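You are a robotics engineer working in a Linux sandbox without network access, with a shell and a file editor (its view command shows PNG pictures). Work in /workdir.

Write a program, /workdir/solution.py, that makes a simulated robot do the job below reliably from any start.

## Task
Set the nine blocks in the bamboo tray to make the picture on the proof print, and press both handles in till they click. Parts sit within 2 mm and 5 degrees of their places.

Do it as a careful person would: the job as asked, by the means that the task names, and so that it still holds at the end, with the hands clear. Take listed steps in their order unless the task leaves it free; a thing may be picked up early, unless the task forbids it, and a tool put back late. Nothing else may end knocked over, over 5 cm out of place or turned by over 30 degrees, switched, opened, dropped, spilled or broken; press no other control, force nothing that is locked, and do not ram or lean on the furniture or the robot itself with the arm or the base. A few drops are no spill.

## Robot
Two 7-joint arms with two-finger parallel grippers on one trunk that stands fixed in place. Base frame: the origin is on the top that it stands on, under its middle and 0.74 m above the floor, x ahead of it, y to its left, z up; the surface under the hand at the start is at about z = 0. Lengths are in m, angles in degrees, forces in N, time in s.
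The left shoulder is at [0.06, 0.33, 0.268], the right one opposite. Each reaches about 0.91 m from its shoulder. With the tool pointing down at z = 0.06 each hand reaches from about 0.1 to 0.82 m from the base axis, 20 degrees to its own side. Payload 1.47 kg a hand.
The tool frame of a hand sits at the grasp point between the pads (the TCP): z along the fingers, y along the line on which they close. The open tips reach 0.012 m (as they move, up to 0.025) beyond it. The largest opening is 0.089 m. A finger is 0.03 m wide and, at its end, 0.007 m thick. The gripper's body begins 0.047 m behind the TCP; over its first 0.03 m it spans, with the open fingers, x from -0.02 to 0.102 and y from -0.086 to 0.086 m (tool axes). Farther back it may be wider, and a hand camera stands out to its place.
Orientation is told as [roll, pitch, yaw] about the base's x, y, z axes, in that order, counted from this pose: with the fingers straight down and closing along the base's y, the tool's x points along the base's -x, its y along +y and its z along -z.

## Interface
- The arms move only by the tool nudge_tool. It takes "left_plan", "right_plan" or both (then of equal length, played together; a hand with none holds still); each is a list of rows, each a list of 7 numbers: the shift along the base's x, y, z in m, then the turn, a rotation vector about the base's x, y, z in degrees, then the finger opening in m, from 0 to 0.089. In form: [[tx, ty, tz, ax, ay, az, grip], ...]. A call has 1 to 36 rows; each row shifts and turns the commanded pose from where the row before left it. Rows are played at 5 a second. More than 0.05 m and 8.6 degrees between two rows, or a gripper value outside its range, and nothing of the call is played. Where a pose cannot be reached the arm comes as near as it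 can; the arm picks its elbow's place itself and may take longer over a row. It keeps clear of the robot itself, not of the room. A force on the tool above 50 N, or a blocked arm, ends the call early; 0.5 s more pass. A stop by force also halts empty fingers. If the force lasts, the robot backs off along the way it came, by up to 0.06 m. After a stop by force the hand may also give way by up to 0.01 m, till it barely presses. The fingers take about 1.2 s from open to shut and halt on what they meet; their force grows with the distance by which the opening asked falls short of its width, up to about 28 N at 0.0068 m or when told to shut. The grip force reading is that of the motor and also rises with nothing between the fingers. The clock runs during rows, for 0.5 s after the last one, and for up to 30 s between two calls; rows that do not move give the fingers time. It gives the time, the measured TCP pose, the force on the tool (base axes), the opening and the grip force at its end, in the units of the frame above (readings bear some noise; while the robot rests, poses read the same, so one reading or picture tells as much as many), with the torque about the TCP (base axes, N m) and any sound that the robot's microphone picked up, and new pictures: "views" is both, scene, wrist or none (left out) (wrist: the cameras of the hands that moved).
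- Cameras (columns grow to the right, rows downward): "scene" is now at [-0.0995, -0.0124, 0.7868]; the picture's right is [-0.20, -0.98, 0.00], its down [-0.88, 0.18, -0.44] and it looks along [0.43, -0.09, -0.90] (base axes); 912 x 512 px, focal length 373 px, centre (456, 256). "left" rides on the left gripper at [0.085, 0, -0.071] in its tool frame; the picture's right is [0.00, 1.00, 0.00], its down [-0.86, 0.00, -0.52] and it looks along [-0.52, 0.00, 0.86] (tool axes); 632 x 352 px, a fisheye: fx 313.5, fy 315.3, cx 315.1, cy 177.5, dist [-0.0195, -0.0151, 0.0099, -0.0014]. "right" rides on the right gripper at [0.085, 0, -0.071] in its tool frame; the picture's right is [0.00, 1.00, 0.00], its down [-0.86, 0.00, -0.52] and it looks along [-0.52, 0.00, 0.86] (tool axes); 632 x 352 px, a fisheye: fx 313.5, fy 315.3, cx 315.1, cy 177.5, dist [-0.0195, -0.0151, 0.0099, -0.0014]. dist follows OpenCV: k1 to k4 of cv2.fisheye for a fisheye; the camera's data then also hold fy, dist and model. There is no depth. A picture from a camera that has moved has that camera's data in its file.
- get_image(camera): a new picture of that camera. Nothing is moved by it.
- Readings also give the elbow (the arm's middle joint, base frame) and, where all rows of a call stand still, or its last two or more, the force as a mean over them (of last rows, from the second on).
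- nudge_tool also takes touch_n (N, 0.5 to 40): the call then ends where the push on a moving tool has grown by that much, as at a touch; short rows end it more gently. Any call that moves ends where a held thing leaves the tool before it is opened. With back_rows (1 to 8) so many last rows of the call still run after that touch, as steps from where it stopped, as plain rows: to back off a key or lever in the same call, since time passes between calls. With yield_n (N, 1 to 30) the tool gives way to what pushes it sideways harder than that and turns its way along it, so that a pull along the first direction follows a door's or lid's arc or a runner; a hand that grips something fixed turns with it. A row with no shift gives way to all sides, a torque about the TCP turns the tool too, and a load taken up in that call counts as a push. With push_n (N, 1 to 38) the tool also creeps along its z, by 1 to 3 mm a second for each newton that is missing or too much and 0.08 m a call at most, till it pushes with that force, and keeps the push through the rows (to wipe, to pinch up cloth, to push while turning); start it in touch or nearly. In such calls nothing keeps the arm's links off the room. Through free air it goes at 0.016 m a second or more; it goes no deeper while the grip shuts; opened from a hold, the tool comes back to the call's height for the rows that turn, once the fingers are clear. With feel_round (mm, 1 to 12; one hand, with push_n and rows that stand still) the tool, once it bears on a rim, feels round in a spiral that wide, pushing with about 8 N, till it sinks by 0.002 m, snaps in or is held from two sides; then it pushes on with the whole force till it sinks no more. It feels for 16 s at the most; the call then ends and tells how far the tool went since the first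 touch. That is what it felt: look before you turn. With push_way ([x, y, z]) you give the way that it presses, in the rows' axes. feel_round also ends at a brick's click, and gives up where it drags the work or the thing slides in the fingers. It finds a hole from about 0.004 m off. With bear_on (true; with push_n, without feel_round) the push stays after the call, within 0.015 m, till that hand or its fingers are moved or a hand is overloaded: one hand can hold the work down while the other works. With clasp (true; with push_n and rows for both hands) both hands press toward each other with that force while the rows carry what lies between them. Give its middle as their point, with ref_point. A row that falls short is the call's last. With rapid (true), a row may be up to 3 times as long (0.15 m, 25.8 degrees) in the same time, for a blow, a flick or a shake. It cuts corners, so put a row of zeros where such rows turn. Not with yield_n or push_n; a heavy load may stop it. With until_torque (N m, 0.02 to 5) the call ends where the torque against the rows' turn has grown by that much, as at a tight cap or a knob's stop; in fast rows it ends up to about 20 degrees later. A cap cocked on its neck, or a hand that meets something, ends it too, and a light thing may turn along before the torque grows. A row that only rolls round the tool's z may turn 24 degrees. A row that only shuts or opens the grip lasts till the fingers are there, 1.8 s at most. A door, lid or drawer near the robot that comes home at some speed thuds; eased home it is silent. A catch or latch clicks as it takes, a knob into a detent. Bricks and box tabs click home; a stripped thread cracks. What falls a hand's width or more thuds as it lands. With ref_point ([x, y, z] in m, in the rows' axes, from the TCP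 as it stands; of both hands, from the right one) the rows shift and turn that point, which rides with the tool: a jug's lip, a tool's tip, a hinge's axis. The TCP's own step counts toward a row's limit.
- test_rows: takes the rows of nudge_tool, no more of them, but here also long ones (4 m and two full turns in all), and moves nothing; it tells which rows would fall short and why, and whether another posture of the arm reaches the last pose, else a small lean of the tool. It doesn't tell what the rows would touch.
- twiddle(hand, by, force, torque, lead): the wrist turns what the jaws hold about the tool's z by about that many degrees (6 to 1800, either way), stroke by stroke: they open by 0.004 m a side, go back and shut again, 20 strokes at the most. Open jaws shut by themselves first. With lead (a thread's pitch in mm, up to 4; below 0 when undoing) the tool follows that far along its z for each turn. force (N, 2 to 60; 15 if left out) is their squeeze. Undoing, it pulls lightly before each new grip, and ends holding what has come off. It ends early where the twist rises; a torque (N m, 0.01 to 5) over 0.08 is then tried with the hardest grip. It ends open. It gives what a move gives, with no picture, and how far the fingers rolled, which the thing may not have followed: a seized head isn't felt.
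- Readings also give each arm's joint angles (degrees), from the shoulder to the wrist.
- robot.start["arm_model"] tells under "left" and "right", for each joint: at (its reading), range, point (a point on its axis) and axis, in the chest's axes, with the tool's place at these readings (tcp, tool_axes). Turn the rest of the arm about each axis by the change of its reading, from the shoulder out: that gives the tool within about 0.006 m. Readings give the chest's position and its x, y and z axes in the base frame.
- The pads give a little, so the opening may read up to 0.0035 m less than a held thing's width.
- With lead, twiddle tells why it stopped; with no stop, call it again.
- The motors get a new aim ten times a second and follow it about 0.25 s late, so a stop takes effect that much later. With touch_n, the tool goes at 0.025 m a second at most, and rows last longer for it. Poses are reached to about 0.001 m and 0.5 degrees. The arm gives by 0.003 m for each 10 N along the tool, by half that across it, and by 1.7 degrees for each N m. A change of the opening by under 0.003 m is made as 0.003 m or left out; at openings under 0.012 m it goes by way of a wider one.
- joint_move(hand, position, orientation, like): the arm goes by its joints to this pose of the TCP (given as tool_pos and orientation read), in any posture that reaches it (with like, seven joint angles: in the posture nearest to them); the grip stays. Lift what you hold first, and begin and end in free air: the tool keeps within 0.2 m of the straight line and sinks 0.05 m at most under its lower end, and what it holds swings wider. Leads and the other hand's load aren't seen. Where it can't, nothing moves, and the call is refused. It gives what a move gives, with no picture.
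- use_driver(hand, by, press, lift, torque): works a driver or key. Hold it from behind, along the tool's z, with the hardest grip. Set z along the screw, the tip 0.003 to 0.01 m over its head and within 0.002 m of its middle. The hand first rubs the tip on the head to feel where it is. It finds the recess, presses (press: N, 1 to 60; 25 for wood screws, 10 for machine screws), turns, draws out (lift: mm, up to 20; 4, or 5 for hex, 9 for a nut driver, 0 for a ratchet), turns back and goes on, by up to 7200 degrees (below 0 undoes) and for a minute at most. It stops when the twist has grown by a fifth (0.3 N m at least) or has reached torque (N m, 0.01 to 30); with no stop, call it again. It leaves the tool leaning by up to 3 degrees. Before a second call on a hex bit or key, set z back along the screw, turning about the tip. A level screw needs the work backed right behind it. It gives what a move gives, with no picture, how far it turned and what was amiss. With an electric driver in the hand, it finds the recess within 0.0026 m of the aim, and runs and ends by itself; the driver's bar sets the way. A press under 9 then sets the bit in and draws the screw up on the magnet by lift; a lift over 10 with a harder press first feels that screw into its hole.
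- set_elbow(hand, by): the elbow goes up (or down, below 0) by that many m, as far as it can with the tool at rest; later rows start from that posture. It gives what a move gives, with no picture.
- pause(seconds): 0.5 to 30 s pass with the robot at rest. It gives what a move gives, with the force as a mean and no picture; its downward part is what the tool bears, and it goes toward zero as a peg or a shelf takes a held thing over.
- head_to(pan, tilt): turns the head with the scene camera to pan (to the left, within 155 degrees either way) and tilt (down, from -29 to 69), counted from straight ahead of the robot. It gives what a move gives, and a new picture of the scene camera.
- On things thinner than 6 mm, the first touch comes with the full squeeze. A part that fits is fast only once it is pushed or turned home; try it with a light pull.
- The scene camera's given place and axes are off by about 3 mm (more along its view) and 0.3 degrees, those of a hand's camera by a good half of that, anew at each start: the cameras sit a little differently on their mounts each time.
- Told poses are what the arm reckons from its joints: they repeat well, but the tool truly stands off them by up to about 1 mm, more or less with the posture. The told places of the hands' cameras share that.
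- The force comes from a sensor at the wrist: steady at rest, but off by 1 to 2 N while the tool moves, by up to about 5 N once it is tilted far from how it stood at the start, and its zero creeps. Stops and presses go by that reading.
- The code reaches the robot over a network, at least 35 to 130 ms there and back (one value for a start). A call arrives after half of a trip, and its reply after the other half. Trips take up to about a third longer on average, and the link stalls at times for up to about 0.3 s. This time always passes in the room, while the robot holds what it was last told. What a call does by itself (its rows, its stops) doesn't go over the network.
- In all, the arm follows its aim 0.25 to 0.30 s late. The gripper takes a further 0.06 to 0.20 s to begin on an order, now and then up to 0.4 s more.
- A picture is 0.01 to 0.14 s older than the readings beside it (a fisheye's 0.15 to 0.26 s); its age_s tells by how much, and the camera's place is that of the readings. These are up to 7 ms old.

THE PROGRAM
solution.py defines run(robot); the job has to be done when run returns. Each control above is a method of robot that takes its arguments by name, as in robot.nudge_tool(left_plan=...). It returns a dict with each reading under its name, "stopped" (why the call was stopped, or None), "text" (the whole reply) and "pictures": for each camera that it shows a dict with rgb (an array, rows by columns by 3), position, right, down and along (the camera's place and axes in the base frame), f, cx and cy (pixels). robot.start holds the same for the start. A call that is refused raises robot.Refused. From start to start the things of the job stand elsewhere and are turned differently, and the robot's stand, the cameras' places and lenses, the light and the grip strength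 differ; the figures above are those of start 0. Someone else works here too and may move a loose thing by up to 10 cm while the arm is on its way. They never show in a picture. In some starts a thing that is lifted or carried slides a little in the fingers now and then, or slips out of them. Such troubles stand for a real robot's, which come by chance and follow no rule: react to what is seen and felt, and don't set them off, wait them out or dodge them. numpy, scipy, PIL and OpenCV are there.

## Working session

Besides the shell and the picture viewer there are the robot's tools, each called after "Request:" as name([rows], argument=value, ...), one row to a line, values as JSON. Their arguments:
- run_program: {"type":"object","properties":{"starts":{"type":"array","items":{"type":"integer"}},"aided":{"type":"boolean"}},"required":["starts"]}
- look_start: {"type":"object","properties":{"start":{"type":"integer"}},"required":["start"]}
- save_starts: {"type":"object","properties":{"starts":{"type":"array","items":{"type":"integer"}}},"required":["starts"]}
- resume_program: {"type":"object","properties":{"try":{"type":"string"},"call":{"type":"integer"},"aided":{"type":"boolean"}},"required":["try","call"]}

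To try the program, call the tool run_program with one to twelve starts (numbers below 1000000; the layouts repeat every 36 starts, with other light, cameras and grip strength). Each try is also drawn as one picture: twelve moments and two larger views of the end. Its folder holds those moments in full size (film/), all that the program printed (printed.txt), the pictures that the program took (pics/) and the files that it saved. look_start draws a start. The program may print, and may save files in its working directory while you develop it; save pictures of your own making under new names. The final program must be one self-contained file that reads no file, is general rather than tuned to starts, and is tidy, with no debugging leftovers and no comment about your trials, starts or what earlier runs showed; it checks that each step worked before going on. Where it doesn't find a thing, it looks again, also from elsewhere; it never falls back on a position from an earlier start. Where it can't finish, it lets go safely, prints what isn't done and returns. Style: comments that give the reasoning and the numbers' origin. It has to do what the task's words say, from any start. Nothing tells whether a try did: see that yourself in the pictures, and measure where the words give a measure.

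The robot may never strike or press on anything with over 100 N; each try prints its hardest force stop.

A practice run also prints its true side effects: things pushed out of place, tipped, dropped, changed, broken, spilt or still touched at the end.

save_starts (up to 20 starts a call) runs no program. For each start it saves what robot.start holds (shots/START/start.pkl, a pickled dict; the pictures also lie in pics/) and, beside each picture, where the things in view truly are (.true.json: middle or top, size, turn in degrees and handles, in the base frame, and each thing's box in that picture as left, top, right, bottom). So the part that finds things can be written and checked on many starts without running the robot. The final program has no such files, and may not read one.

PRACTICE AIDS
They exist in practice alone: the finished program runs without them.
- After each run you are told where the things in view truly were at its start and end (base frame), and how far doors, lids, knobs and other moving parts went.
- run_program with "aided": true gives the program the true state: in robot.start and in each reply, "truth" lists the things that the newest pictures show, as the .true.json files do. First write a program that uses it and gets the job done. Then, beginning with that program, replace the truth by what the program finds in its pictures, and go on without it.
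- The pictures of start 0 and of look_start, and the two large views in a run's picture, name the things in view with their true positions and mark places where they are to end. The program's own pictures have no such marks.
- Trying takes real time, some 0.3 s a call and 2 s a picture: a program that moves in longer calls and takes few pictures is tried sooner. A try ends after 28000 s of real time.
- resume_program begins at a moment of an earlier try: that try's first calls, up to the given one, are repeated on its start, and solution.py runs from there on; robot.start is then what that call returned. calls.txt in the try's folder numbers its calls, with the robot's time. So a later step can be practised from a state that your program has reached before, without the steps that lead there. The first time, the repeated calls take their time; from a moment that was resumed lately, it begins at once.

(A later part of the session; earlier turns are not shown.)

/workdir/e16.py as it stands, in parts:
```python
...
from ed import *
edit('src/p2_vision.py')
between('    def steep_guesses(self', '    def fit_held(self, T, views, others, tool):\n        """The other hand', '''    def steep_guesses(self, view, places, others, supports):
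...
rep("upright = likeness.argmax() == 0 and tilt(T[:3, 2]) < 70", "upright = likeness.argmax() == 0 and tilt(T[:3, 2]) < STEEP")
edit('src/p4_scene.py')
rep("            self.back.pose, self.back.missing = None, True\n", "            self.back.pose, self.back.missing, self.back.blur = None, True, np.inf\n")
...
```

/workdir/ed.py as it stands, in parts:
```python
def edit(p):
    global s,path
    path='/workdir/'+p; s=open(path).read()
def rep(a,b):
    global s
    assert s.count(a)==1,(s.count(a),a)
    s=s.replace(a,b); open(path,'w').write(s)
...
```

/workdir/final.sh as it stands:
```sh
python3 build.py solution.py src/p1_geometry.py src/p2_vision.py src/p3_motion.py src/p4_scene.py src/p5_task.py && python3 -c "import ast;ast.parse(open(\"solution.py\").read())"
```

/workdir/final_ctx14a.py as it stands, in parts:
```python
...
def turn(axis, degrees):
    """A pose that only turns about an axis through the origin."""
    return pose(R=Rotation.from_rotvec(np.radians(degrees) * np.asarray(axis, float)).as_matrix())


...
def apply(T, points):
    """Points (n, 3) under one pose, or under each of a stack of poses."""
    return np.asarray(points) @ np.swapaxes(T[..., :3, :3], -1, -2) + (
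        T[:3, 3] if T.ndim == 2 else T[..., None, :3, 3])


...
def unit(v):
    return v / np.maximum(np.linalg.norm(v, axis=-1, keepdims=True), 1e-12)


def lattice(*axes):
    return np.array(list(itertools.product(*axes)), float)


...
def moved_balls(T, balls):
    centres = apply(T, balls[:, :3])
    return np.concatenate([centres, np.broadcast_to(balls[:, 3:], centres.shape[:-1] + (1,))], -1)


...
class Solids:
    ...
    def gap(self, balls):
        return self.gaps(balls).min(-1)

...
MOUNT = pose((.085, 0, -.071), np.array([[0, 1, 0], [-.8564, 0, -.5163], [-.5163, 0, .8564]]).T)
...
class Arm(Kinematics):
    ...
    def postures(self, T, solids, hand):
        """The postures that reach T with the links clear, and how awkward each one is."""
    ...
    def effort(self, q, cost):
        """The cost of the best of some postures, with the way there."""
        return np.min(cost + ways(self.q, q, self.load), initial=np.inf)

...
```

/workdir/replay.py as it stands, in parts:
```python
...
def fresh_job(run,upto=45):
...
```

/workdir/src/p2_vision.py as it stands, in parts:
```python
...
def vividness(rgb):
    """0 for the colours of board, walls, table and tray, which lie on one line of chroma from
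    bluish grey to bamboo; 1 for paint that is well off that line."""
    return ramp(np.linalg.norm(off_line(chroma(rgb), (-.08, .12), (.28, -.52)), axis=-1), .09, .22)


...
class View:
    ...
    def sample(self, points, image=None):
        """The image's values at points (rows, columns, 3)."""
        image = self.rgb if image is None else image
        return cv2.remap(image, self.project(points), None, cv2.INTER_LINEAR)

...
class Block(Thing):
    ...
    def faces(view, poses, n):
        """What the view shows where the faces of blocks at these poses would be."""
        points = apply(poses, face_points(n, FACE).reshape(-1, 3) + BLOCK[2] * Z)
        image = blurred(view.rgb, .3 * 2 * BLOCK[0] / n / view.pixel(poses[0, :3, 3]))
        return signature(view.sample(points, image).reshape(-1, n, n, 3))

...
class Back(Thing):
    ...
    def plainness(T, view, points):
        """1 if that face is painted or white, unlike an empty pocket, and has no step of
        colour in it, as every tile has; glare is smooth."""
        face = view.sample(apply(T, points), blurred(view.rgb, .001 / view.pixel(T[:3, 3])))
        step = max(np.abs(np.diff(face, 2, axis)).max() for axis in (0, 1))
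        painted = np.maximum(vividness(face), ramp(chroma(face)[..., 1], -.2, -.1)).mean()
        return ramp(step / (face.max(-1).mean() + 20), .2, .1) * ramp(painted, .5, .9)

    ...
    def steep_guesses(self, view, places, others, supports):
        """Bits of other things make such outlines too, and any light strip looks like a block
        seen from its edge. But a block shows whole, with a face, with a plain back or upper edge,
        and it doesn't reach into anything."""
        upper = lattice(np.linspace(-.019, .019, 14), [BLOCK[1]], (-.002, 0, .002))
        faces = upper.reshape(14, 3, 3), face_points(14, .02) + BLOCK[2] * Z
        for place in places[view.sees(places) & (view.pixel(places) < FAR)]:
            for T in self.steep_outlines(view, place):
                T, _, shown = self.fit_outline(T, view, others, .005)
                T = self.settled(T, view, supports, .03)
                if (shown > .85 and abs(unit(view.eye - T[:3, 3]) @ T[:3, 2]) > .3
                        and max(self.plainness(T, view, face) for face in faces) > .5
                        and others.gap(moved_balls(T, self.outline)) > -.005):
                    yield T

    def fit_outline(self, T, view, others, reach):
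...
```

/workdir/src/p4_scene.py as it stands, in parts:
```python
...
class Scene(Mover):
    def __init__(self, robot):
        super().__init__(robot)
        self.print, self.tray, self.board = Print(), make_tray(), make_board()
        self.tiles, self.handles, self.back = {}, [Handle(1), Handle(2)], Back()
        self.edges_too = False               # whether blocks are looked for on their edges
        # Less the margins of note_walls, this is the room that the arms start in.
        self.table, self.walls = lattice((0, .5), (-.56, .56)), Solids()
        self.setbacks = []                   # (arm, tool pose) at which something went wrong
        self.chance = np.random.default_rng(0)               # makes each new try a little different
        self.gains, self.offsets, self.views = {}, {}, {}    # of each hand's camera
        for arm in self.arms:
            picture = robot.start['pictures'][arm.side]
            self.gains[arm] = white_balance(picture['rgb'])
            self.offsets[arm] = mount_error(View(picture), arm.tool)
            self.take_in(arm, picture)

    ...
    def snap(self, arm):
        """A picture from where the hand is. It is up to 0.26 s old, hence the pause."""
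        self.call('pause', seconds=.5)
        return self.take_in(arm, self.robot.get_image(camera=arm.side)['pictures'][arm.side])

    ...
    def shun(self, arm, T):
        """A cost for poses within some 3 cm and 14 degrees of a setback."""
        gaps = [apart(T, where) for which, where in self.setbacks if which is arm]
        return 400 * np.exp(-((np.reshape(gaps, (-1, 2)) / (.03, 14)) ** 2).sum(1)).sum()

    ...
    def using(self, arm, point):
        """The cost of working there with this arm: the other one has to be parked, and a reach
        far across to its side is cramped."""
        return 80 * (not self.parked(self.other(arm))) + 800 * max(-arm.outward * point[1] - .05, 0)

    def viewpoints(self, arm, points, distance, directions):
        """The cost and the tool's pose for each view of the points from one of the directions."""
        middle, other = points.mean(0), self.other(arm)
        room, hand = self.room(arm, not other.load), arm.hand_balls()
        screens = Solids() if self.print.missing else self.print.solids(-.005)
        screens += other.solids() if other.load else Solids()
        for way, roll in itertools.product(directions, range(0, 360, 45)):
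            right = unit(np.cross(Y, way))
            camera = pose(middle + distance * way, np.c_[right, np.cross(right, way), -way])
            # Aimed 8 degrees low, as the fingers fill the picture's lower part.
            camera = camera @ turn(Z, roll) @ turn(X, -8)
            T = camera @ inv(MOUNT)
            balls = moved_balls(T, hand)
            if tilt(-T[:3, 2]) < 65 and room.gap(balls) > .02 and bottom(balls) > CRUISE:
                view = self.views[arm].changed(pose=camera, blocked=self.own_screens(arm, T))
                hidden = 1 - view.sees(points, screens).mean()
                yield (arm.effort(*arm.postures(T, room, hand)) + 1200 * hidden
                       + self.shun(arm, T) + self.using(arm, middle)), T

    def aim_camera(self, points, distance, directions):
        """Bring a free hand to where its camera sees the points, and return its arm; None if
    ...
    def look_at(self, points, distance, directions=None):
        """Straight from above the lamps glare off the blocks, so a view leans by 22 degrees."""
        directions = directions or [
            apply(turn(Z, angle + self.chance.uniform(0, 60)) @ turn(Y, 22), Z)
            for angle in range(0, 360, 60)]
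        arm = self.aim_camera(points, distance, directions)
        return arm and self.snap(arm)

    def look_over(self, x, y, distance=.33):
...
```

```bash
cd /workdir && export OMP_NUM_THREADS=1 && cat tmp/s0.log tmp/s1.log; python3 t_steepan.py
```

```text
now views 178 true 22 near 0 false 0 {'061_start206': 2, '046_start10': 1, '047_start14': 3, '047_start21': 3, '048_start30': 2, '047_start10': 4, '047_start25': 3, '047_start5': 1, '048_start14': 2, '045_start151': 1}
   FP 061_start206 537 [ 0.498 -0.109  0.025] {'q2': 0.91, 'shown': 0.92, 'face': 0.03, 'pl': [1.0, 1.0], 'viv': [0.0, 0.3199999928474426]} gap -5
   FP 061_start206 551 [0.223 0.078 0.036] {'q2': 0.93, 'shown': 1.0, 'face': 0.01, 'pl': [0.0, 1.0], 'viv': [0.0, 0.0]} gap 107
   FP 061_start206 608 [0.223 0.086 0.038] {'q2': 0.82, 'shown': 1.0, 'face': 0.02, 'pl': [1.0, 1.0], 'viv': [0.0, 0.0]} gap 112
   FP 061_start206 617 [0.219 0.077 0.037] {'q2': 0.84, 'shown': 1.0, 'face': 0.01, 'pl': [0.0, 1.0], 'viv': [0.0, 0.0]} gap 105
   FP 061_start206 1201 [0.229 0.078 0.035] {'q2': 0.9, 'shown': 0.94, 'face': 0.02, 'pl': [0.0, 1.0], 'viv': [0.0, 0.0]} gap 106
   FP 061_start206 1635 [0.225 0.079 0.039] {'q2': 0.91, 'shown': 1.0, 'face': 0.01, 'pl': [0.0, 1.0], 'viv': [0.0, 0.0]} gap 100
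   FP 061_start206 1772 [0.227 0.08  0.039] {'q2': 0.93, 'shown': 1.0, 'face': 0.01, 'pl': [0.0, 1.0], 'viv': [0.0, 0.0]} gap 106
   FP 046_start10 47 [0.229 0.214 0.035] {'q2': 0.84, 'shown': 1.0, 'face': 0.01, 'pl': [0.0, 1.0], 'viv': [0.0, 0.0]} gap 36
   FP 046_start10 50 [0.221 0.215 0.035] {'q2': 0.95, 'shown': 1.0, 'face': 0.01, 'pl': [0.0, 1.0], 'viv': [0.0, 0.0]} gap 35
   FP 047_start14 35 [0.199 0.268 0.035] {'q2': 0.83, 'shown': 1.0, 'face': 0.03, 'pl': [0.0, 1.0], 'viv': [0.0, 0.0]} gap 29
   FP 047_start21 26 [0.211 0.37  0.037] {'q2': 0.85, 'shown': 1.0, 'face': 0.0, 'pl': [0.0, 1.0], 'viv': [0.0, 0.0]} gap 55
   FP 046_start17 35 [0.193 0.25  0.038] {'q2': 0.89, 'shown': 1.0, 'face': 0.01, 'pl': [0.0, 1.0], 'viv': [0.0, 0.0]} gap 23
   FP 047_start10 35 [0.22  0.245 0.036] {'q2': 0.83, 'shown': 1.0, 'face': 0.01, 'pl': [0.2199999988079071, 1.0], 'viv': [0.0, 0.0]} gap 80
   FP 047_start10 53 [0.227 0.225 0.038] {'q2': 0.83, 'shown': 1.0, 'face': 0.01, 'pl': [0.15000000596046448, 1.0], 'viv': [0.0, 0.0]} gap 34
   FP 047_start25 41 [0.216 0.176 0.037] {'q2': 0.83, 'shown': 1.0, 'face': 0.01, 'pl': [0.0, 1.0], 'viv': [0.0, 0.0]} gap 48
   FP 048_start14 11 [ 0.508 -0.129  0.024] {'q2': 0.87, 'shown': 0.91, 'face': 0.02, 'pl': [1.0, 0.4099999964237213], 'viv': [0.0, 0.6200000047683716]} gap -5
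   FP 048_start14 41 [0.196 0.252 0.035] {'q2': 0.86, 'shown': 0.91, 'face': 0.01, 'pl': [0.0, 1.0], 'viv': [0.0, 0.0]} gap 64
noface views 178 true 43 near 1 false 17 {'061_start206': 10, '046_start10': 3, '047_start14': 4, '047_start21': 8, '048_start30': 3, '046_start17': 2, '047_start10': 4, '047_start25': 3, '047_start5': 3, '048_start14': 2, '045_start151': 1}
face|vivid views 178 true 44 near 0 false 0 {'061_start206': 11, '046_start10': 3, '047_start14': 4, '047_start21': 8, '048_start30': 3, '046_start17': 2, '047_start10': 4, '047_start25': 3, '047_start5': 3, '048_start14': 2, '045_start151': 1}
shown.55 views 178 true 29 near 0 false 0 {'061_start206': 4, '046_start10': 1, '047_start14': 4, '047_start21': 3, '048_start30': 3, '047_start10': 4, '047_start25': 4, '047_start5': 2, '048_start14': 3, '045_start151': 1}
vivid&plain upper views 178 true 60 near 0 false 0 {'061_start206': 23, '046_start10': 3, '047_start14': 4, '047_start21': 9, '048_start30': 5, '046_start17': 2, '047_start10': 4, '047_start25': 3, '047_start5': 4, '048_start14': 2, '045_start151': 1}
```

```bash
cd /workdir && sed -n 1,360p src/p5_task.py
```

```text
# ------------------------------------------------------------------------------------------
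# The job
# ------------------------------------------------------------------------------------------
# at is the tool in the part's frame as the fingers close, held once the part has turned to them.
Grasp = collections.namedtuple('Grasp', 'cost at opening held')
Plan = collections.namedtuple('Plan', 'cost arm grasp')
USUAL_EFFORT = 150           # about what any move to a grasp costs
PASSING, DETOUR = 200, 1000  # the costs of a handover, and of laying a part down in between
TRIES = 8                    # for each part
TIME_LIMIT = 5400            # s: five times what the job takes
NO_POSTURES = np.zeros((0, 7)), np.zeros(0)
LEANS = (0, 12, -12, 24, -24)            # of the hand, about the line on which its fingers close
# For a handover the two hands, each 30 mm wide, share the bar with 4 mm between them. The one
# that takes a lying handle has a finger between the posts, which are 66 mm apart.
GIVING, TAKING = .015, .019
WHOLE_BAR = .0075            # how far the tips go past the bar's middle in a grasp from its top
LYING_BAR = .0043            # and at one that lies: they then stay 2.7 mm over the ground


def pinch(frame, along, depth, lean, width):
    """The tool for a grasp from the frame's +z side, closing along its y. The tips go past the
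    origin by depth, along counts toward the hand's camera, and a leaning tip is raised by as
    much as its corner dips."""
    return (frame @ pose((-along, 0, .0105 * np.sin(np.radians(abs(lean))) - depth))
            @ turn(Y, lean) @ pose(tip_reach(width) * Z, DOWN))


def bar_pinch(roll, yaw, along, depth, lean=0):
    """Across a handle's bar: from its top (roll 0), from a side or from the pegs' end."""
    return pinch(pose(BAR_AT) @ turn(Y, roll) @ turn(Z, yaw), along, depth, lean, Handle.width)


def block_pinch(frame, along=0, lean=0):
    """The tips are 5 mm over its foot, so that they stay 1 mm over the tray when it is seated."""
    return pinch(frame, along, .001, lean, Block.width)


def block_grasps():
    """Upright, wide open and in the middle where there is room."""
    for yaw, lean, along, opening in itertools.product(
            range(0, 360, 90), LEANS, (0, .008, -.008), (.060, .053)):
        at = block_pinch(turn(Z, yaw), along, lean)
        yield Grasp(8 * abs(lean) + 5000 * abs(along) + 40 * (opening < .058), at, opening, at)


def edge_grasps():
    """A block on its edge is taken from between its top and one face, a little nearer to the face:
    the hand leans by under 50 degrees both as it takes the block and as it lays it flat."""
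    for face, yaw, way in itertools.product((0, 180), range(0, 360, 90), (1, -1)):
        at = block_pinch(turn(Y, face) @ turn(Z, yaw), -.008 * way, 42 * way)
        yield Grasp(0, at, .060, at)


def handle_grasps():
    """A standing handle is taken round its whole bar. At one that lies beside something, the
    hand may come in askew, rolled about the bar, and with its tips less deep."""
    standing = [(0, along, lean, WHOLE_BAR, 0) for along in (TAKING, 0) for lean in LEANS]
    depths = [(LYING_BAR, 0), *itertools.product((LYING_BAR, .0015), (13, -13))]
    lying = [(roll, along, lean, depth, askew) for roll in (90, -90, 180)
             for along, lean in [(GIVING, 0), (-GIVING, 0)] + [(0, lean) for lean in LEANS]
             for depth, askew in depths]
    openings = {.030: 0, .021: 40}       # and their costs
    for (roll, along, lean, depth, askew), yaw, opening in itertools.product(
            standing + lying, (90, -90), openings):
        cost = 8 * (abs(lean) + abs(askew)) + 5000 * (TAKING - abs(along))
        at, held = (bar_pinch(angle, yaw, along, depth, lean) for angle in (roll + askew, roll))
        yield Grasp(cost + openings[opening] + 100 * (depth < LYING_BAR), at, opening, held)
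    # Where its bar lies against something it is taken by a post, 4 mm clear of the bar. That is
    # far from its middle, and dearer than nearly all grasps of the bar.
    for y, roll, yaw, opening in itertools.product(
            (-HOLE_Y, HOLE_Y), (90, -90), (0, 180), openings):
        post = pose((0, y, -.010)) @ turn(Y, roll) @ turn(Z, yaw)
        at = pinch(post, 0, LYING_BAR, 0, Handle.width)
        yield Grasp(200 + openings[opening], at, opening, at)


BLOCK_GRASPS = sorted(block_grasps(), key=cost_of)
EDGE_GRASPS = list(edge_grasps())
HANDLE_GRASPS = sorted(handle_grasps(), key=cost_of)


def on_edge(part):
    return isinstance(part, Back) and tilt(part.pose[:3, 2]) > STEEP


def taking_grasp(part, in_hand):
    """Where the other hand can take a part from its top that is held from elsewhere, or None."""
    held = inv(in_hand)
    if isinstance(part, Back) and held[2, 2] < 0:
        return block_pinch(squared(held[:3, :3]) @ turn(Z, 90))
    off_middle, across_bar = abs(held[1, 3]), abs(held[1, 2]) < .2
    if isinstance(part, Handle) and held[2, 2] > -.5 and across_bar and off_middle > GIVING / 2:
        along = TAKING + max(GIVING - off_middle, 0)
        return bar_pinch(0, 90 * np.sign(held[1, 3]), along, WHOLE_BAR)
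    return None


def over(T, hand, back=Z):
    """The pose from which the hand comes down on T, against the way back."""
    return shifted(T, back * max(CRUISE - bottom(moved_balls(T, hand)), 0) / back[2])


def clearance(T, hand, back, solids):
    """The least gap round the hand on its last 7 cm to T; at the very end it may touch down."""
    poses = np.array([shifted(T, back * way) for way in (.0015, .005, .01, .02, .035, .05, .07)])
    return solids.gap(moved_balls(poses, hand)).min()


class Job(Scene):
    # -- planning -------------------------------------------------------------------------
    def access(self, arm, T, hand, back, *touched, gap=FINGER_GAP, alone=True, leeway=0):
        """The postures from which the arm can come down on T, and what each would cost. If it
        works alone, the other arm will be parked by then. Leeway is the last bit of the way,
        on which it may enter the margins round the tall things."""
        if tilt(-T[:3, 2]) < 55:
            room = self.room(arm, alone)
            tall = Solids(room.boxes[1:], np.vstack([room.balls, arm.column_balls()]))
            near = clearance(T, hand, back, TABLE + self.parts(*touched))
            wide = clearance(shifted(T, leeway * back), hand, back, tall)
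            if near > gap and wide > .006:
                above = over(T, hand, back)
                q, cost = arm.approach([above, T], room, hand)
                return q, (cost + 1e5 * max(.004 - near, 0) + 1e4 * max(.025 - wide, 0)
                           + self.shun(arm, T) + self.shun(arm, above))
        return NO_POSTURES

    def grasp_access(self, arm, part, grasp, gap=FINGER_GAP):
        T, hand = part.pose @ grasp.at, arm.hand_balls(grasp.opening)
        # The tips reach 2.5 mm farther as they close, and must not brush over another part then.
        tips = moved_balls(T @ pose(.0025 * Z), hand[hand[:, 2] > hand[:, 2].max() - .003])
        if self.parts(part, self.tray, self.board).gap(tips) < gap:
            return NO_POSTURES
        # A block that leans on the print lies within the 11 mm that are kept round that.
        return self.access(arm, T, hand, -T[:3, 2], part, gap=gap, leeway=.015 * on_edge(part))

    def seat_access(self, arm, part, in_hand, seat):
        hand = np.vstack([arm.hand_balls(part.release), moved_balls(in_hand, part.outline)])
        T = self.tray.pose @ seat @ inv(in_hand)
        return self.access(arm, T, hand, Z, part, self.tray, self.board)

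    def onward_costs(self, arm, part, in_hand, q):
        """What it will cost to seat the part once it is held like that, from each posture."""
        taken, costs = taking_grasp(part, in_hand), [np.full(len(q), DETOUR)]
        for seat in part.seats:
            if taken is None:
                ends, cost = self.seat_access(arm, part, in_hand, seat)
                extra = np.maximum(ways(q, ends, True) - USUAL_EFFORT, 0)
                costs.append((extra + cost).min(1, initial=np.inf))
            else:
                _, cost = self.seat_access(self.other(arm), part, inv(taken), seat)
                costs.append(np.full(len(q), PASSING + cost.min(initial=np.inf)))
        return np.min(costs, 0)

    def plan(self, part):
        """The best arm and grasp. One that can't seat the part comes last: it only serves to
        lay the part down where there is more room."""
        best = Plan(np.inf, None, None)
        grasps = (HANDLE_GRASPS if part in self.handles else
                  EDGE_GRASPS if on_edge(part) else BLOCK_GRASPS)
        for grasp, arm in itertools.product(grasps, self.arms):
            least = grasp.cost + self.using(arm, part.pose[:3, 3]) + (0 if part.seats else DETOUR)
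            if least + USUAL_EFFORT < best.cost:
                q, cost = self.grasp_access(arm, part, grasp)
                cost = least + np.maximum(cost + ways(arm.q, q, False)[0], USUAL_EFFORT)
                if cost.min(initial=np.inf) < best.cost:
                    cost += self.onward_costs(arm, part, inv(grasp.held), q) if part.seats else 0
                    best = min(best, Plan(cost.min(), arm, grasp), key=cost_of)
        return best

    # -- touching a part ------------------------------------------------------------------
    def finger_plan(self, part, arms, alone=True):
        """The best way to set the shut fingers on the middle of its top: cost, arm, tool pose."""
        height = BAR[0] if part in self.handles else BLOCK[1] if on_edge(part) else BLOCK[2]
        top = apply(part.pose, part.heart) + height * Z
        along = unit(part.pose[:3, 0 if on_edge(part) else 1] * (1, 1, 0))
        frame, options = pose(top, np.c_[np.cross(along, Z), along, Z]), []
        for arm, yaw, lean in itertools.product(arms, range(0, 360, 90), (0, 25, -25)):
            T = pinch(frame @ turn(Z, yaw), 0, 0, lean, 0)
            cost = arm.effort(*self.access(arm, T, arm.hand_balls(0), Z, part, alone=alone))
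            options.append((cost + self.using(arm, top) + 20 * abs(lean), arm, T))
        return min(options, key=cost_of)

    def finger_on(self, part, arms, alone=True):
        """Set the shut fingers on it, lightly. Returns the arm, and how much too high it met it."""
        cost, arm, T = self.finger_plan(part, arms, alone)
        if cost == np.inf:
            raise Trouble(f'no finger can get at the {part.name}')
        if alone:
            self.park(self.other(arm))
        self.go(arm, over(T, arm.hand_balls(0)), T)
        self.grip(arm, 0)
        # In motion the force reads up to 2 N off, so 3 N is the lightest touch that is sure.
        for height, step, force in ((.009, .015, 6), (-.006, .001, 3)):
            if self.line(arm, shifted(T, height * Z), step, touch_n=force)['stopped']:
                return arm, arm.tool[2, 3] - T[2, 3]
        self.setbacks.append((arm, T))
        raise Trouble(f'the finger did not meet the {part.name}')

    def drag_free(self, part):
        """Where no grasp fits, a finger tip draws the part to the nearest place where one does.
        A block on its edge is drawn far, toward one of its faces, so that it comes to lie flat."""
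        start, others, options = part.pose, self.parts(part) + MAST, []
        outline = moved_balls(start, part.outline) + (0, 0, .005, 0)     # low edges don't stop it
        for far, angle in lattice((.003, .02, .045), range(0, 360, 45)):
            way = apply(turn(Z, angle), far * X)
            gap = min(others.gap(outline + np.r_[share * way, 0]) for share in (.5, 1))
            if gap > min(others.gap(outline), 0) - .001:
                part.pose = shifted(start, way)
                options.append((-abs(way @ start[:3, 2]) if on_edge(part) else
                                self.plan(part).cost + 2000 * far, way))
        part.pose = start
        cost, way = min(options, key=cost_of, default=(np.inf, None))
        if cost == np.inf:
            raise Trouble(f'there is no room to take the {part.name}')
        arm, _ = self.finger_on(part, self.arms)
        self.line(arm, shifted(arm.aim, -.0015 * Z))         # some 3 N, for the friction
        self.line(arm, shifted(arm.aim, way), .003, touch_n=12)
        part.pose = shifted(start, way)
        self.rise(arm)

    # -- taking a part --------------------------------------------------------------------
    def reach_for(self, part):
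        """Go over the part, and down once two pictures on the way show it where it was planned."""
        for tries in range(5):
            if not self.find(part):
                raise Trouble(f'the {part.name} is nowhere to be seen')
            _, arm, grasp = self.plan(part)
            if arm is None:
                if tries % 2:        # after a second look
                    self.drag_free(part)
                part.missing, part.blur = True, np.inf
                continue
            T = part.pose @ grasp.at
            try:
                self.park(self.other(arm))
                self.go(arm, over(T, arm.hand_balls(grasp.opening), -T[:3, 2]), T,
                        onward=functools.partial(self.onward_costs, arm, part, inv(grasp.held)))
            except Trouble:
                continue
            self.grip(arm, grasp.opening)
            if self.sees_at(arm, part, grasp):
                self.line(arm, part.pose @ grasp.at @ pose(-.03 * Z), .012)
                if self.sees_at(arm, part, grasp):
                    return arm, grasp
            self.rise(arm)
        raise Trouble(f'the hands could not get at the {part.name}')

    def sees_at(self, arm, part, grasp):
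        """Does a new picture show the part so near its place that the grasp can follow it?"""
        planned = part.pose @ grasp.at
        if self.snap(arm) is not part.seen_in:
            self.setbacks.append((arm, planned))
            part.missing = True
            return False
        off, turned = apart(part.pose @ grasp.at, planned)
        return off < .02 and turned < 15 and len(self.grasp_access(arm, part, grasp, 0)[0]) > 0

    def close_on(self, arm, part, grasp):
        T = part.pose @ grasp.at
        self.line(arm, T @ pose(-.022 * Z))
        self.steer(arm, T, .003, touch_n=4)
        if apart(arm.tool, T)[0] > .003:
            self.setbacks.append((arm, T))
            raise Trouble(f'a finger landed on something beside the {part.name}')
        self.squeeze(arm, part)

    def squeeze(self, arm, part):
        """12 mm under its width gives the full grip, and shows at once when it is gone."""
        self.grip(arm, part.width - .012)
        if abs(arm.width - part.width) > .003:
            self.grip(arm, part.release)
            self.setbacks.append((arm, arm.tool))
            raise Trouble(f'the fingers missed the {part.name}')

    def holds_fast(self, arm, handle, idle):
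        """A handle that stands in the tray may have caught unheard, and must not be carried off
        with it. A light pull tells: a loose one weighs 0.3 N, the full tray bears down with 4 N."""
        for seat in handle.seats:
            off, turned = apart(self.tray.pose @ seat, handle.pose)
            if off < .025 and turned < 25:
                self.line(arm, shifted(arm.aim, .004 * Z), .002)
                if arm.force[2] < idle[2] - 2.5:
                    self.line(arm, shifted(arm.aim, -.004 * Z), .002)
                    self.note_seat(handle, seat)
        return handle.seat is not None

    def pick(self, part):
        """Returns the arm that has lifted it, or None if it proves to be home already."""
        arm, grasp = self.reach_for(part)
        idle = arm.force
        self.close_on(arm, part, grasp)
        if part in self.handles and self.holds_fast(arm, part, idle):
            self.grip(arm, part.release)
            self.rise(arm)
            return None
        arm.load, part.in_hand = part, inv(grasp.held)
        self.line(arm, arm.aim @ pose(-.015 * Z), .005)
        self.rise(arm)
        return arm

    def fit_load(self, arm, *views):
        """See how the load really sits in the fingers."""
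        part = arm.load
        T, support = part.fit_held(part.pose, views, self.screens(part), arm.tool)
        if support < .4:
            raise Trouble(f'the {part.name} is not seen in the fingers')
        part.pose, part.in_hand = T, inv(arm.tool) @ T

    def meeting(self, giver, taken):
        """The giver's pose for a handover: the hands point toward each other, each from its own
        side, as low over the table and as steeply down as their two grasps allow."""
        held, best = inv(giver.load.in_hand), (np.inf, None)
        across = unit(held[:3, 2] - taken[:3, 2])
        side = unit(np.cross(across, held[:3, 1]))
        frame = pose(R=[side, across, np.cross(side, across)])
        hands = [(arm, at, arm.hand_balls(), self.room(arm, True))
                 for arm, at in ((giver, held), (self.other(giver), taken))]
        places = lattice((.26, .32, .38), (-.1, 0, .1), (-25, 0, 25), range(0, 360, 45))
        for x, y, yaw, roll in places:
            H = flat(x, y, 0, yaw + 90 + 90 * giver.outward) @ turn(Y, roll) @ frame
            lowest = min(self.lowest(arm, H @ at) for arm, at, _, _ in hands)
            H = shifted(H, (CRUISE + .005 - lowest) * Z)
            cost = 3000 * H[2, 3] + 20 * max(tilt(-(H @ at)[:3, 2]) for _, at, _, _ in hands)
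            for arm, at, hand, room in hands:
                if cost + USUAL_EFFORT < best[0]:
                    T = H @ at
                    cost += arm.effort(*arm.approach([T @ pose(-.07 * Z), T], room, hand))
                    cost += 1e4 * max(.04 - clearance(T, hand, -T[:3, 2], room), 0)
                    cost += self.shun(arm, T)
                else:
                    cost = np.inf
            best = min(best, (cost, H @ held), key=cost_of)
        if best[1] is None:
            raise Trouble('there is no room for a handover')
        return best[1]

    def hand_over(self, giver):
        """A lying handle is taken from its side, a face-down block from its back, and with that
        grasp it can't be set down the right way up. So the other hand takes it by its top."""
        taker, part = self.other(giver), giver.load
        taken, opening = taking_grasp(part, part.in_hand), part.width + .016
        T = self.meeting(giver, taken)
        self.go(giver, T, T @ pose(-.07 * Z))
        self.go(taker, part.pose @ taken @ pose(-.07 * Z), part.pose @ taken)
        self.grip(taker, opening)
        self.fit_load(giver, self.snap(taker))
        taken = taking_grasp(part, part.in_hand)
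        if taken is None:
            raise Trouble(f'the {part.name} has shifted in the fingers')
        self.close_on(taker, part, Grasp(0, taken, opening, taken))
        giver.unload()
        taker.load, part.in_hand = part, inv(taken)
        self.grip(giver, opening)
        self.park(giver)
        return taker

    # -- setting it down ------------------------------------------------------------------
    def touch_down(self, arm, T, below):
        """Come down on T, in steps that take out the tool's offset, and on till it touches."""
        for height in (.007, .0045, .002):
```

```bash
cd /workdir && sed -n 360,679p src/p5_task.py
```

```text
        for height in (.007, .0045, .002):
            self.steer(arm, shifted(T, height * Z), .004, touch_n=6)
        self.steer(arm, shifted(T, -below * Z), .001, touch_n=3)

    def free_place(self, arm):
        """The tool's pose with the load 5 mm over a free part of the board, lying the way up
        that it is nearest to, and with 25 mm all round for the fingers that take it up again."""
        part, options = arm.load, []
        upright = squared(DOWN @ part.in_hand[:3, :3])
        outline, others = moved_balls(upright, part.outline), self.parts(part, self.board)
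        hand = np.vstack([arm.hand_balls(part.release), moved_balls(part.in_hand, part.outline)])
        height = BOARD_TOP - HOLDER_TOP - bottom(outline) + .005
        for x, y, yaw in lattice(np.arange(-.57, -.05, .06), (-.05, 0, .05), range(0, 360, 60)):
            place = self.board.pose @ flat(x, y, height, yaw)
            if others.gap(moved_balls(place, outline)) > .025:
                T = place @ upright @ inv(part.in_hand)
                cost = arm.effort(*self.access(arm, T, hand, Z, part))
                options.append((cost + 1000 * abs(place[1, 3]), T))
        cost, T = min(options, key=cost_of, default=(np.inf, None))
        if cost == np.inf:
            raise Trouble(f'there is no room to lay the {part.name} down')
        return T

    def set_aside(self, arm):
        """Lay the load down in a free place, or else the way that it was lifted."""
        for _ in range(3):
            with contextlib.suppress(Trouble):
                self.park(self.other(arm))
                T = self.free_place(arm)
                self.go(arm, over(T, arm.hand_balls()), T)
                down = shifted(arm.aim, -self.lowest(arm) * Z)
                break
        else:
            down = self.lifted(arm, 0)
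        self.line(arm, down, .003, touch_n=3)
        self.grip(arm, arm.unload().release)

    def view_of_tray(self, arm):
        view = self.snap(arm)
        if view is not self.tray.seen_in:
            raise Trouble('the tray is not where it was')
        return view

    def sight_block(self, arm, height):
        """One picture of both block and tray, so that the camera's own errors drop out. The
        block's height over the tray tells how far along the line of sight it is."""
        block, view = arm.load, self.view_of_tray(arm)
        self.fit_load(arm, view)
        seen = bottom(moved_balls(inv(self.tray.pose) @ block.pose, block.outline))
        middle = view.at_height(block.pose[:3, 3], block.pose[2, 3] + height - seen)
        block.pose = pose(middle, block.pose[:3, :3])
        block.in_hand = inv(arm.tool) @ block.pose

    def bring_viewer(self, arm):
        """The hand's own camera looks along the bar; the other hand's is to look across it."""
        handle, along = arm.load, (-BAR[1], -HOLE_Y, HOLE_Y, BAR[1])
        points = apply(handle.pose, lattice([0], along, (-.02, 0, .02)))
        for distance, angles in ((.20, (0, 20, -20)), (.24, (0, 25, -25, 50, -50))):
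            directions = [(handle.pose @ turn(Z, side + angle) @ turn(Y, lean))[:3, 2]
                          for side in (0, 180) for angle in angles for lean in (42, 52)]
            if self.aim_camera(points, distance, directions):
                break

    def both_views(self, arm):
        """Each picture is tied to the tray that it shows, so that the two arms' errors drop out."""
        side = self.snap(self.other(arm))
        usable = side is self.tray.seen_in and not self.parked(self.other(arm))
        from_tray = inv(self.tray.pose) @ side.pose
        own = self.view_of_tray(arm)
        return [side.changed(pose=self.tray.pose @ from_tray), own] if usable else [own]

    def sight_handle(self, arm):
        views = self.both_views(arm)
        self.fit_load(arm, views[0])
        self.fit_load(arm, *views)

    def drops_in(self, arm, seat):
        """The pegs have 0.25 mm of play, but chamfered ends. Between fingers that are 2.5 mm
        loose on each side the handle can't topple, and finds the holes by its own weight."""
        in_hand, held, handle = arm.load.in_hand, arm.load.pose, arm.unload()
        self.grip(arm, handle.width + .005)
        views, others = self.both_views(arm), self.screens(handle)
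        dropped = self.tray.pose @ pose((PEG_LENGTH - LOOSE_DEPTH) * Z) @ seat
        if handle.support_at(dropped, views, others) > .8 * handle.support_at(held, views, others):
            handle.pose = dropped
            return True
        self.squeeze(arm, handle)
        arm.load, handle.in_hand, handle.missing = handle, in_hand, False
        return False

    def seat(self, arm):
        """Put the load into its pocket, or its holes, and let go. Returns the seat."""
        part, is_block = arm.load, isinstance(arm.load, Block)
        costs = [arm.effort(*self.seat_access(arm, part, part.in_hand, seat))
                 for seat in part.seats]
        if min(costs) == np.inf:
            raise Trouble(f'the {part.name} cannot be seated from this grasp')
        seat = part.seats[np.argmin(costs)]
        T = self.tray.pose @ seat @ inv(part.in_hand)
        self.go(arm, over(T, arm.hand_balls()), T)
        view = self.view_of_tray(arm)
        if is_block:
            self.fit_load(arm, view)
        # It is first set on the rim, 2.5 mm aside: that tells the tool's height when it is not in.
        on_rim = pose(part.depth * Z) @ seat
        T = self.tray.pose @ on_rim @ inv(part.in_hand) @ pose(.0025 * Y)
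        self.line(arm, shifted(T, .012 * Z), .01, touch_n=6)
        self.touch_down(arm, T, .007)
        rim = arm.tool[2, 3]
        if not is_block:
            self.bring_viewer(arm)
        # Should two tries at the sighted place fail, the next ones feel round it, by its play.
        for beside in .0007 * np.array([0 * X, 0 * X, X, -X, Y, -Y]):
            if is_block:
                self.sight_block(arm, arm.tool[2, 3] - rim)
            else:
                self.sight_handle(arm)
            T = self.tray.pose @ on_rim @ inv(part.in_hand) @ pose(beside)
            self.line(arm, shifted(arm.aim, (rim + .005 - arm.tool[2, 3]) * Z))
            self.touch_down(arm, T, part.depth + .003)
            sunk = (self.clicked or arm.tool[2, 3] < rim - .6 * part.depth
                    or not is_block and self.drops_in(arm, seat))
            if sunk:
                break
            if arm.tool[2, 3] > rim + .6 * part.depth:       # it has slid down between the fingers
                rim = arm.tool[2, 3]
        if arm.load:
            arm.unload()
        self.grip(arm, part.release)
        self.line(arm, shifted(arm.aim, .03 * Z), .006)
        if not sunk:
            raise Trouble(f'the {part.name} does not go in')
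        return seat

    # -- clicking a handle home -----------------------------------------------------------
    def hold_tray(self, arm, seat):
        """Where a handle juts out over the board's edge, pressing it would tip the tray. A finger
        that just touches a block at the far end prevents that."""
        if abs((inv(self.board.pose) @ self.tray.pose @ seat)[1, 3]) > BOARD[1]:
            far = [self.tiles[row, 0 if seat[0, 3] > 0 else 2] for row in range(3)]
            block = min(far, key=lambda block: cost_of(self.finger_plan(block, [arm], False)))
            with contextlib.suppress(Trouble):
                self.finger_on(block, [arm], False)

    def press(self, arm):
        """Press down till something clicks, and ease off again. A catch takes up to 40 N, and
        the robot stops at 50. The arm gives by 3 to 7 mm for each 10 N, and sideways too. A
        slanted push jams the pegs, so each step of 2 mm also takes back what the tool has
        strayed and what pushes it aside (1.5 mm for each 10 N)."""
        touch, idle, way = arm.tool[:3, 3], arm.force, 0 * Z
        while not self.clicked:
            push, moved = arm.force - idle, arm.tool[:3, 3] - touch
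            if push[2] >= 42 or moved[2] <= -.006 or way[2] < -.04:
                break
            step = (.00015 * push - moved) * (1, 1, 0) - .002 * Z
            way += step
            if self.line(arm, shifted(arm.aim, step))['stopped']:
                break
        self.line(arm, shifted(arm.aim, .005 * Z - way), .004)

    def press_home(self, arm, handle, seat):
        """Press on the bar's middle with the shut fingers. A light touch first tells by its
        height that the pegs are in their holes: on the rim it would stand 7 mm higher."""
        top = self.tray.pose @ seat @ pose(BAR_AT + BAR[2] * Z)
        T = min((pinch(top @ turn(Z, yaw), 0, 0, 0, 0) for yaw in (90, -90)),
                key=lambda T: apart(T, arm.tool)[1])
        self.line(arm, shifted(T, .02 * Z), opening=0)
        self.grip(arm, 0)
        self.line(arm, shifted(T, -.005 * Z), .002, touch_n=3)
        if abs(arm.tool[2, 3] - T[2, 3]) > .004:
            raise Trouble(f'the {handle.name} is not in its holes')
        if not self.clicked:
            self.hold_tray(self.other(arm), seat)
            self.press(arm)
        if not self.clicked:
            raise Trouble(f'the {handle.name} does not click')

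    # -- one part, from where it lies to where it belongs ---------------------------------
    def place(self, part):
        if not (arm := self.pick(part)):
            return
        if taking_grasp(part, part.in_hand) is not None:
            arm = self.hand_over(arm)
        self.clicked = False         # a weak catch may take at the first light touch
        seat = self.seat(arm)
        if isinstance(part, Handle):
            self.press_home(arm, part, seat)
        self.note_seat(part, seat)
        if isinstance(part, Block):
            self.confirm([part], self.snap(arm))
        self.rise(arm)

    def confirm(self, blocks, view=None):
        """A block is to be done again if none of four views shows it in its pocket, the right
        way round; glare can spoil any one of them."""
        for _ in range(4):
            if blocks and self.find(self.tray):
                points = np.vstack([apply(block.pose, block.outline[::9, :3]) for block in blocks])
                view = view or self.look_at(points, .27)
                if view and view is self.tray.seen_in:
                    blocks = [block for block in blocks if not block.shows_at(block.pose, view)]
                view = None
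        for block in blocks:
            self.note_seat(block, None)

    def turn_over(self):
        """Which block it is, and how it is turned, shows once it lies face up. One that stands
        on its edge is first laid flat, either way up."""
        try:
            arm = self.pick(self.back)
            self.set_aside(arm if on_edge(self.back) else self.hand_over(arm))
            self.back.missing, self.edges_too = True, False
        finally:
            for block in self.blocks:
                if block.missing and self.back.pose is not None:
                    block.pose = levelled(self.back.pose, self.back.pose[2, 3])

    def note_seat(self, part, seat):
        part.seat, part.missing = seat, seat is None
        part.pose = part.pose if seat is None else self.tray.pose @ seat
        self.tray.fill([thing for thing in self.things if thing.seat is not None])

    # -- the whole job --------------------------------------------------------------------
    def free_hands(self):
        """Lay down whatever is held, and bring both hands up clear of the parts."""
        for arm in sorted(self.arms, key=lambda arm: arm.load is not None):
            with contextlib.suppress(Slip):
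                if arm.load:
                    self.set_aside(arm)
            if arm.width > arm.opening + .003:
                self.grip(arm, min(arm.width + .006, OPEN))
            self.rise(arm)

    def next_part(self, todo, failures):
        """From right to left, so that the arms change over once. A part that costs as much as
        several moves is in a tight place, and waits till those round it are gone."""
        if not self.back.missing and failures[self.back] < TRIES:
            return self.back
        ready = sorted((part for part in todo if not part.missing),
                       key=lambda part: (failures[part], part.pose[1, 3]))
        cost = functools.cache(lambda part: self.plan(part).cost)
        return next((part for part in ready if cost(part) < 550), None) or min(
            ready, key=lambda part: min(cost(part), 3 * DETOUR) + DETOUR * failures[part],
            default=todo[0])

    def set_all(self, parts):
        failures, sought = collections.Counter(), set()
        while todo := [part for part in parts if part.seat is None and failures[part] < TRIES]:
            if self.time > TIME_LIMIT:
                raise Trouble('it is taking too long')
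            # What is missing may lie in the way of the rest, so it is looked for first.
            sought |= {part for part in todo if part not in sought and not self.find(part)}
            if not any(self.find(self.tray) for _ in range(2)):
                raise Trouble('the tray is nowhere to be seen')
            part = self.next_part(todo, failures)
            try:
                if part is self.back:
                    sought.clear()
                    failures[part] += 1
                    self.turn_over()
                else:
                    failures[part] += TRIES // 2 if part.missing else 1
                    self.place(part)
            except Slip:
                self.free_hands()
            except Trouble:
                self.setbacks += [(arm, arm.tool) for arm in self.arms if not self.parked(arm)]
                self.free_hands()

    def inspect(self):
        """Look at the blocks, then feel for any that stands proud: on a rim its top is at least
        2.5 mm higher, where the finger tips touch it."""
        self.confirm([block for block in self.blocks if block.seat is not None])
        if self.left_over(self.blocks):
            return
        # One hand feels them all, as the two arms' errors differ.
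        arm = min(self.arms, key=lambda arm: sum(
            min(cost_of(self.finger_plan(block, [arm])), DETOUR) for block in self.blocks))
        heights = {}
        for block in self.blocks:
            with contextlib.suppress(Trouble):
                _, heights[block] = self.finger_on(block, [arm])
        self.rise(arm)
        for block, height in heights.items():
            if height > np.median(list(heights.values())) + .0017:
                self.note_seat(block, None)

    @staticmethod
    def left_over(parts):
        return [part.name for part in parts if part.seat is None]

    def do(self):
        self.read_print()
        self.survey()
        if not self.find(self.board):
            raise Trouble('the board is nowhere to be seen')
        for _ in range(3):
            self.set_all(self.blocks)
            self.inspect()
            if not self.left_over(self.blocks):
                self.set_all(self.handles)
                self.inspect()
                if not self.left_over(self.blocks + self.handles):
                    return
        raise Trouble('three rounds of tries were not enough')


def run(robot):
    job = Job(robot)
    try:
        job.do()
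        print('Done: the nine blocks make the picture, and both handles have clicked home.')
    except Trouble as trouble:
        blocks = ['the blocks'] if job.unread_tiles() else job.left_over(job.blocks)
        print(f'Not done: {trouble}.')
        print('Not in place:', '; '.join(blocks + job.left_over(job.handles)))
    with contextlib.suppress(Trouble):
        job.free_hands()
        for arm in job.arms:
            job.park(arm)
```

```bash
cd /workdir && cp -r src src_ctx14a && cat > e17.py <<'EOF'
import sys; sys.path.insert(0,'.')
from ed import *
edit('src/p2_vision.py')
rep('''        seen from its edge. But a block shows whole, with a face, with a plain back or upper edge,
        and it doesn't reach into anything."""
''','''        seen from its edge. But a block reaches into nothing; and its upper edge is all of one
        vivid colour, or else it shows whole, with a face, and with a plain back or upper edge."""
''')
rep('''                if (shown > .85 and abs(unit(view.eye - T[:3, 3]) @ T[:3, 2]) > .3
                        and max(self.plainness(T, view, face) for face in faces) > .5
                        and others.gap(moved_balls(T, self.outline)) > -.005):
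                    yield T
''','''                plain = [self.plainness(T, view, face) for face in faces]
                vivid = vividness(view.sample(apply(T, faces[0]))).mean() > .8 and plain[0] > .9
                whole = shown > .85 and abs(unit(view.eye - T[:3, 3]) @ T[:3, 2]) > .3
                clear = others.gap(moved_balls(T, self.outline)) > -.005
                if clear and (vivid and shown > .55 or whole and max(plain) > .5):
                    yield T
''')
edit('src/p4_scene.py')
rep('''        self.chance = np.random''','''        self.sights = []                     # (from where, at what) a look was taken
        self.chance = np.random''')
rep('''    def viewpoints(self, arm, points, distance, directions):
''','''    def staleness(self, eye, middle):
        """A cost, about that of a move, for each look at the same place from within some 8 cm.
        What glare or a screen has spoilt from there may well show from elsewhere."""
        gaps = np.linalg.norm(np.reshape(self.sights, (-1, 2, 3)) - (eye, middle), axis=-1)
        return 200 * np.exp(-((gaps / (.08, .04)) ** 2).sum(1)).sum()

    def viewpoints(self, arm, points, distance, directions):
''')
rep('''                yield (arm.effort(*arm.postures(T, room, hand)) + 1200 * hidden
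                       + self.shun(arm, T) + self.using(arm, middle)), T
''','''                cost = arm.effort(*arm.postures(T, room, hand)) + self.using(arm, middle)
                yield cost + 1200 * hidden + self.shun(arm, T) + self.staleness(view.eye, middle), T
''')
rep('''        arm = self.aim_camera(points, distance, directions)
        return arm and self.snap(arm)
''','''        if arm := self.aim_camera(points, distance, directions):
            view = self.snap(arm)
            self.sights.append((view.eye, points.mean(0)))
            return view
        return None
''')
EOF
cat ed.py; python3 e17.py; diff -r src src_ctx14a; grep -n "def changed" -A12 src/p2_vision.py; grep -n "eye" src/p2_vision.py | head -8; awk 'length>100{print FILENAME": "FNR}' src/*.py
```

```text
def edit(p):
    global s,path
    path='/workdir/'+p; s=open(path).read()
def rep(a,b):
    global s
    assert s.count(a)==1,(s.count(a),a)
    s=s.replace(a,b); open(path,'w').write(s)
def between(a,b,new):
    global s
    assert s.count(a)==1,(s.count(a),a)
    i=s.index(a); j=s.index(b,i+1) if b else len(s)
    s=s[:i]+new+s[j:]; open(path,'w').write(s)
diff -r src/p2_vision.py src_ctx14a/p2_vision.py
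611,612c611,612
<         seen from its edge. But a block reaches into nothing; and its upper edge is all of one
<         vivid colour, or else it shows whole, with a face, and with a plain back or upper edge."""
---
>         seen from its edge. But a block shows whole, with a face, with a plain back or upper edge,
>         and it doesn't reach into anything."""
619,623c619,621
<                 plain = [self.plainness(T, view, face) for face in faces]
<                 vivid = vividness(view.sample(apply(T, faces[0]))).mean() > .8 and plain[0] > .9
<                 whole = shown > .85 and abs(unit(view.eye - T[:3, 3]) @ T[:3, 2]) > .3
<                 clear = others.gap(moved_balls(T, self.outline)) > -.005
<                 if clear and (vivid and shown > .55 or whole and max(plain) > .5):
---
>                 if (shown > .85 and abs(unit(view.eye - T[:3, 3]) @ T[:3, 2]) > .3
>                         and max(self.plainness(T, view, face) for face in faces) > .5
>                         and others.gap(moved_balls(T, self.outline)) > -.005):
diff -r src/p4_scene.py src_ctx14a/p4_scene.py
33d32
<         self.sights = []                     # (from where, at what) a look was taken
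296,301d294
<     def staleness(self, eye, middle):
<         """A cost, about that of a move, for each look at the same place from within some 8 cm.
<         What glare or a screen has spoilt from there may well show from elsewhere."""
<         gaps = np.linalg.norm(np.reshape(self.sights, (-1, 2, 3)) - (eye, middle), axis=-1)
<         return 200 * np.exp(-((gaps / (.08, .04)) ** 2).sum(1)).sum()
< 
318,319c311,312
<                 cost = arm.effort(*arm.postures(T, room, hand)) + self.using(arm, middle)
<                 yield cost + 1200 * hidden + self.shun(arm, T) + self.staleness(view.eye, middle), T
---
>                 yield (arm.effort(*arm.postures(T, room, hand)) + 1200 * hidden
>                        + self.shun(arm, T) + self.using(arm, middle)), T
340,344c333,334
<         if arm := self.aim_camera(points, distance, directions):
<             view = self.snap(arm)
<             self.sights.append((view.eye, points.mean(0)))
<             return view
<         return None
---
>         arm = self.aim_camera(points, distance, directions)
>         return arm and self.snap(arm)
70:    def changed(self, **attributes):
71-        view = copy.copy(self)
72-        vars(view).pop('handles_alone', None)
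73-        vars(view).update(attributes)
74-        return view
75-
76-    @functools.cached_property
77-    def handles_alone(self):
78-        """This view with red brown black and all else white; shadows don't show in it. The
79-        nearer it is, the more of the grain can be blurred away."""
80-        calm = blurred(self.rgb, np.clip(.21 / self.eye[2], .7, 1.4))
81-        return self.changed(rgb=np.dstack([255 * (1 - blurred(brownness(calm), .8))] * 3))
82-
54:    """A picture from a hand's fisheye camera, with the parts of the robot that block its sight."""
67:    def eye(self):
80:        calm = blurred(self.rgb, np.clip(.21 / self.eye[2], .7, 1.4))
84:        """Column and row of each point, by the model of cv2.fisheye."""
85:        c = np.float32((points - self.eye) @ self.pose[:3, :3])
98:        return self.frames(points) & ~(self.blocked + others).hide(self.eye, points)
107:        return np.linalg.norm(points - self.eye, axis=-1) / self.focal[0]
111:        return self.pixel(point) / max(unit(self.eye - point)[2], .1)
```

```bash
cd /workdir && export OMP_NUM_THREADS=1 && cat > t_stale.py <<'EOF'
from replay import *
import time
J,c,N=fresh_job('061_start206'); J.sights=[]
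for tgt,dist,name in ((apply(J.tray.pose,lattice((-.02,.02),(-.02,.02),[0.])),.27,'tray'),(lattice(*[(-.07, 0, .07)] * 2, [.02]) + (.45,-.45, 0),.3,'far right'),(lattice(*[(-.07, 0, .07)] * 2, [.02]) + (.08,.15, 0),.3,'near left')):
    for k in range(5):
        t=time.time()
        directions=[apply(turn(Z, a + J.chance.uniform(0, 60)) @ turn(Y, 22), Z) for a in range(0, 360, 60)]
        o=[(cost,arm,T) for arm in J.arms for cost,T in J.viewpoints(arm,tgt,dist,directions) if cost<np.inf]
        cost,arm,T=min(o,key=cost_of); eye=(T@MOUNT)[:3,3]; d=eye-tgt.mean(0)
        print(name,arm.side,'cost %.0f stale %.0f az %.0f'%(cost,J.staleness(eye,tgt.mean(0)),np.degrees(np.arctan2(d[1],d[0]))),len(o),'%.1fs'%(time.time()-t))
        J.sights.append((eye,tgt.mean(0)))
EOF
python3 t_stale.py
```

```text
tray right cost 94 stale 0 az -179 86 0.3s
tray right cost 115 stale 2 az -60 83 0.4s
tray right cost 116 stale 3 az 62 83 0.4s
tray right cost 186 stale 83 az 122 83 0.4s
tray right cost 185 stale 85 az -121 82 0.4s
far right right cost 100 stale 0 az 128 50 0.3s
far right right cost 121 stale 2 az 29 47 0.3s
far right right cost 125 stale 1 az -127 49 0.3s
far right right cost 147 stale 20 az -56 49 0.3s
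far right right cost 222 stale 110 az 69 50 0.3s
near left left cost 107 stale 0 az -20 56 0.4s
near left left cost 132 stale 24 az -82 61 0.5s
near left left cost 168 stale 13 az -154 55 0.5s
near left left cost 214 stale 10 az 57 48 0.4s
near left left cost 260 stale 72 az 163 55 0.4s
```

```bash
cd /workdir && sh final.sh && cp solution.py final_ctx15a.py && wc -l solution.py && awk 'length>100' solution.py | wc -l
```

```text
2468 solution.py
0
```

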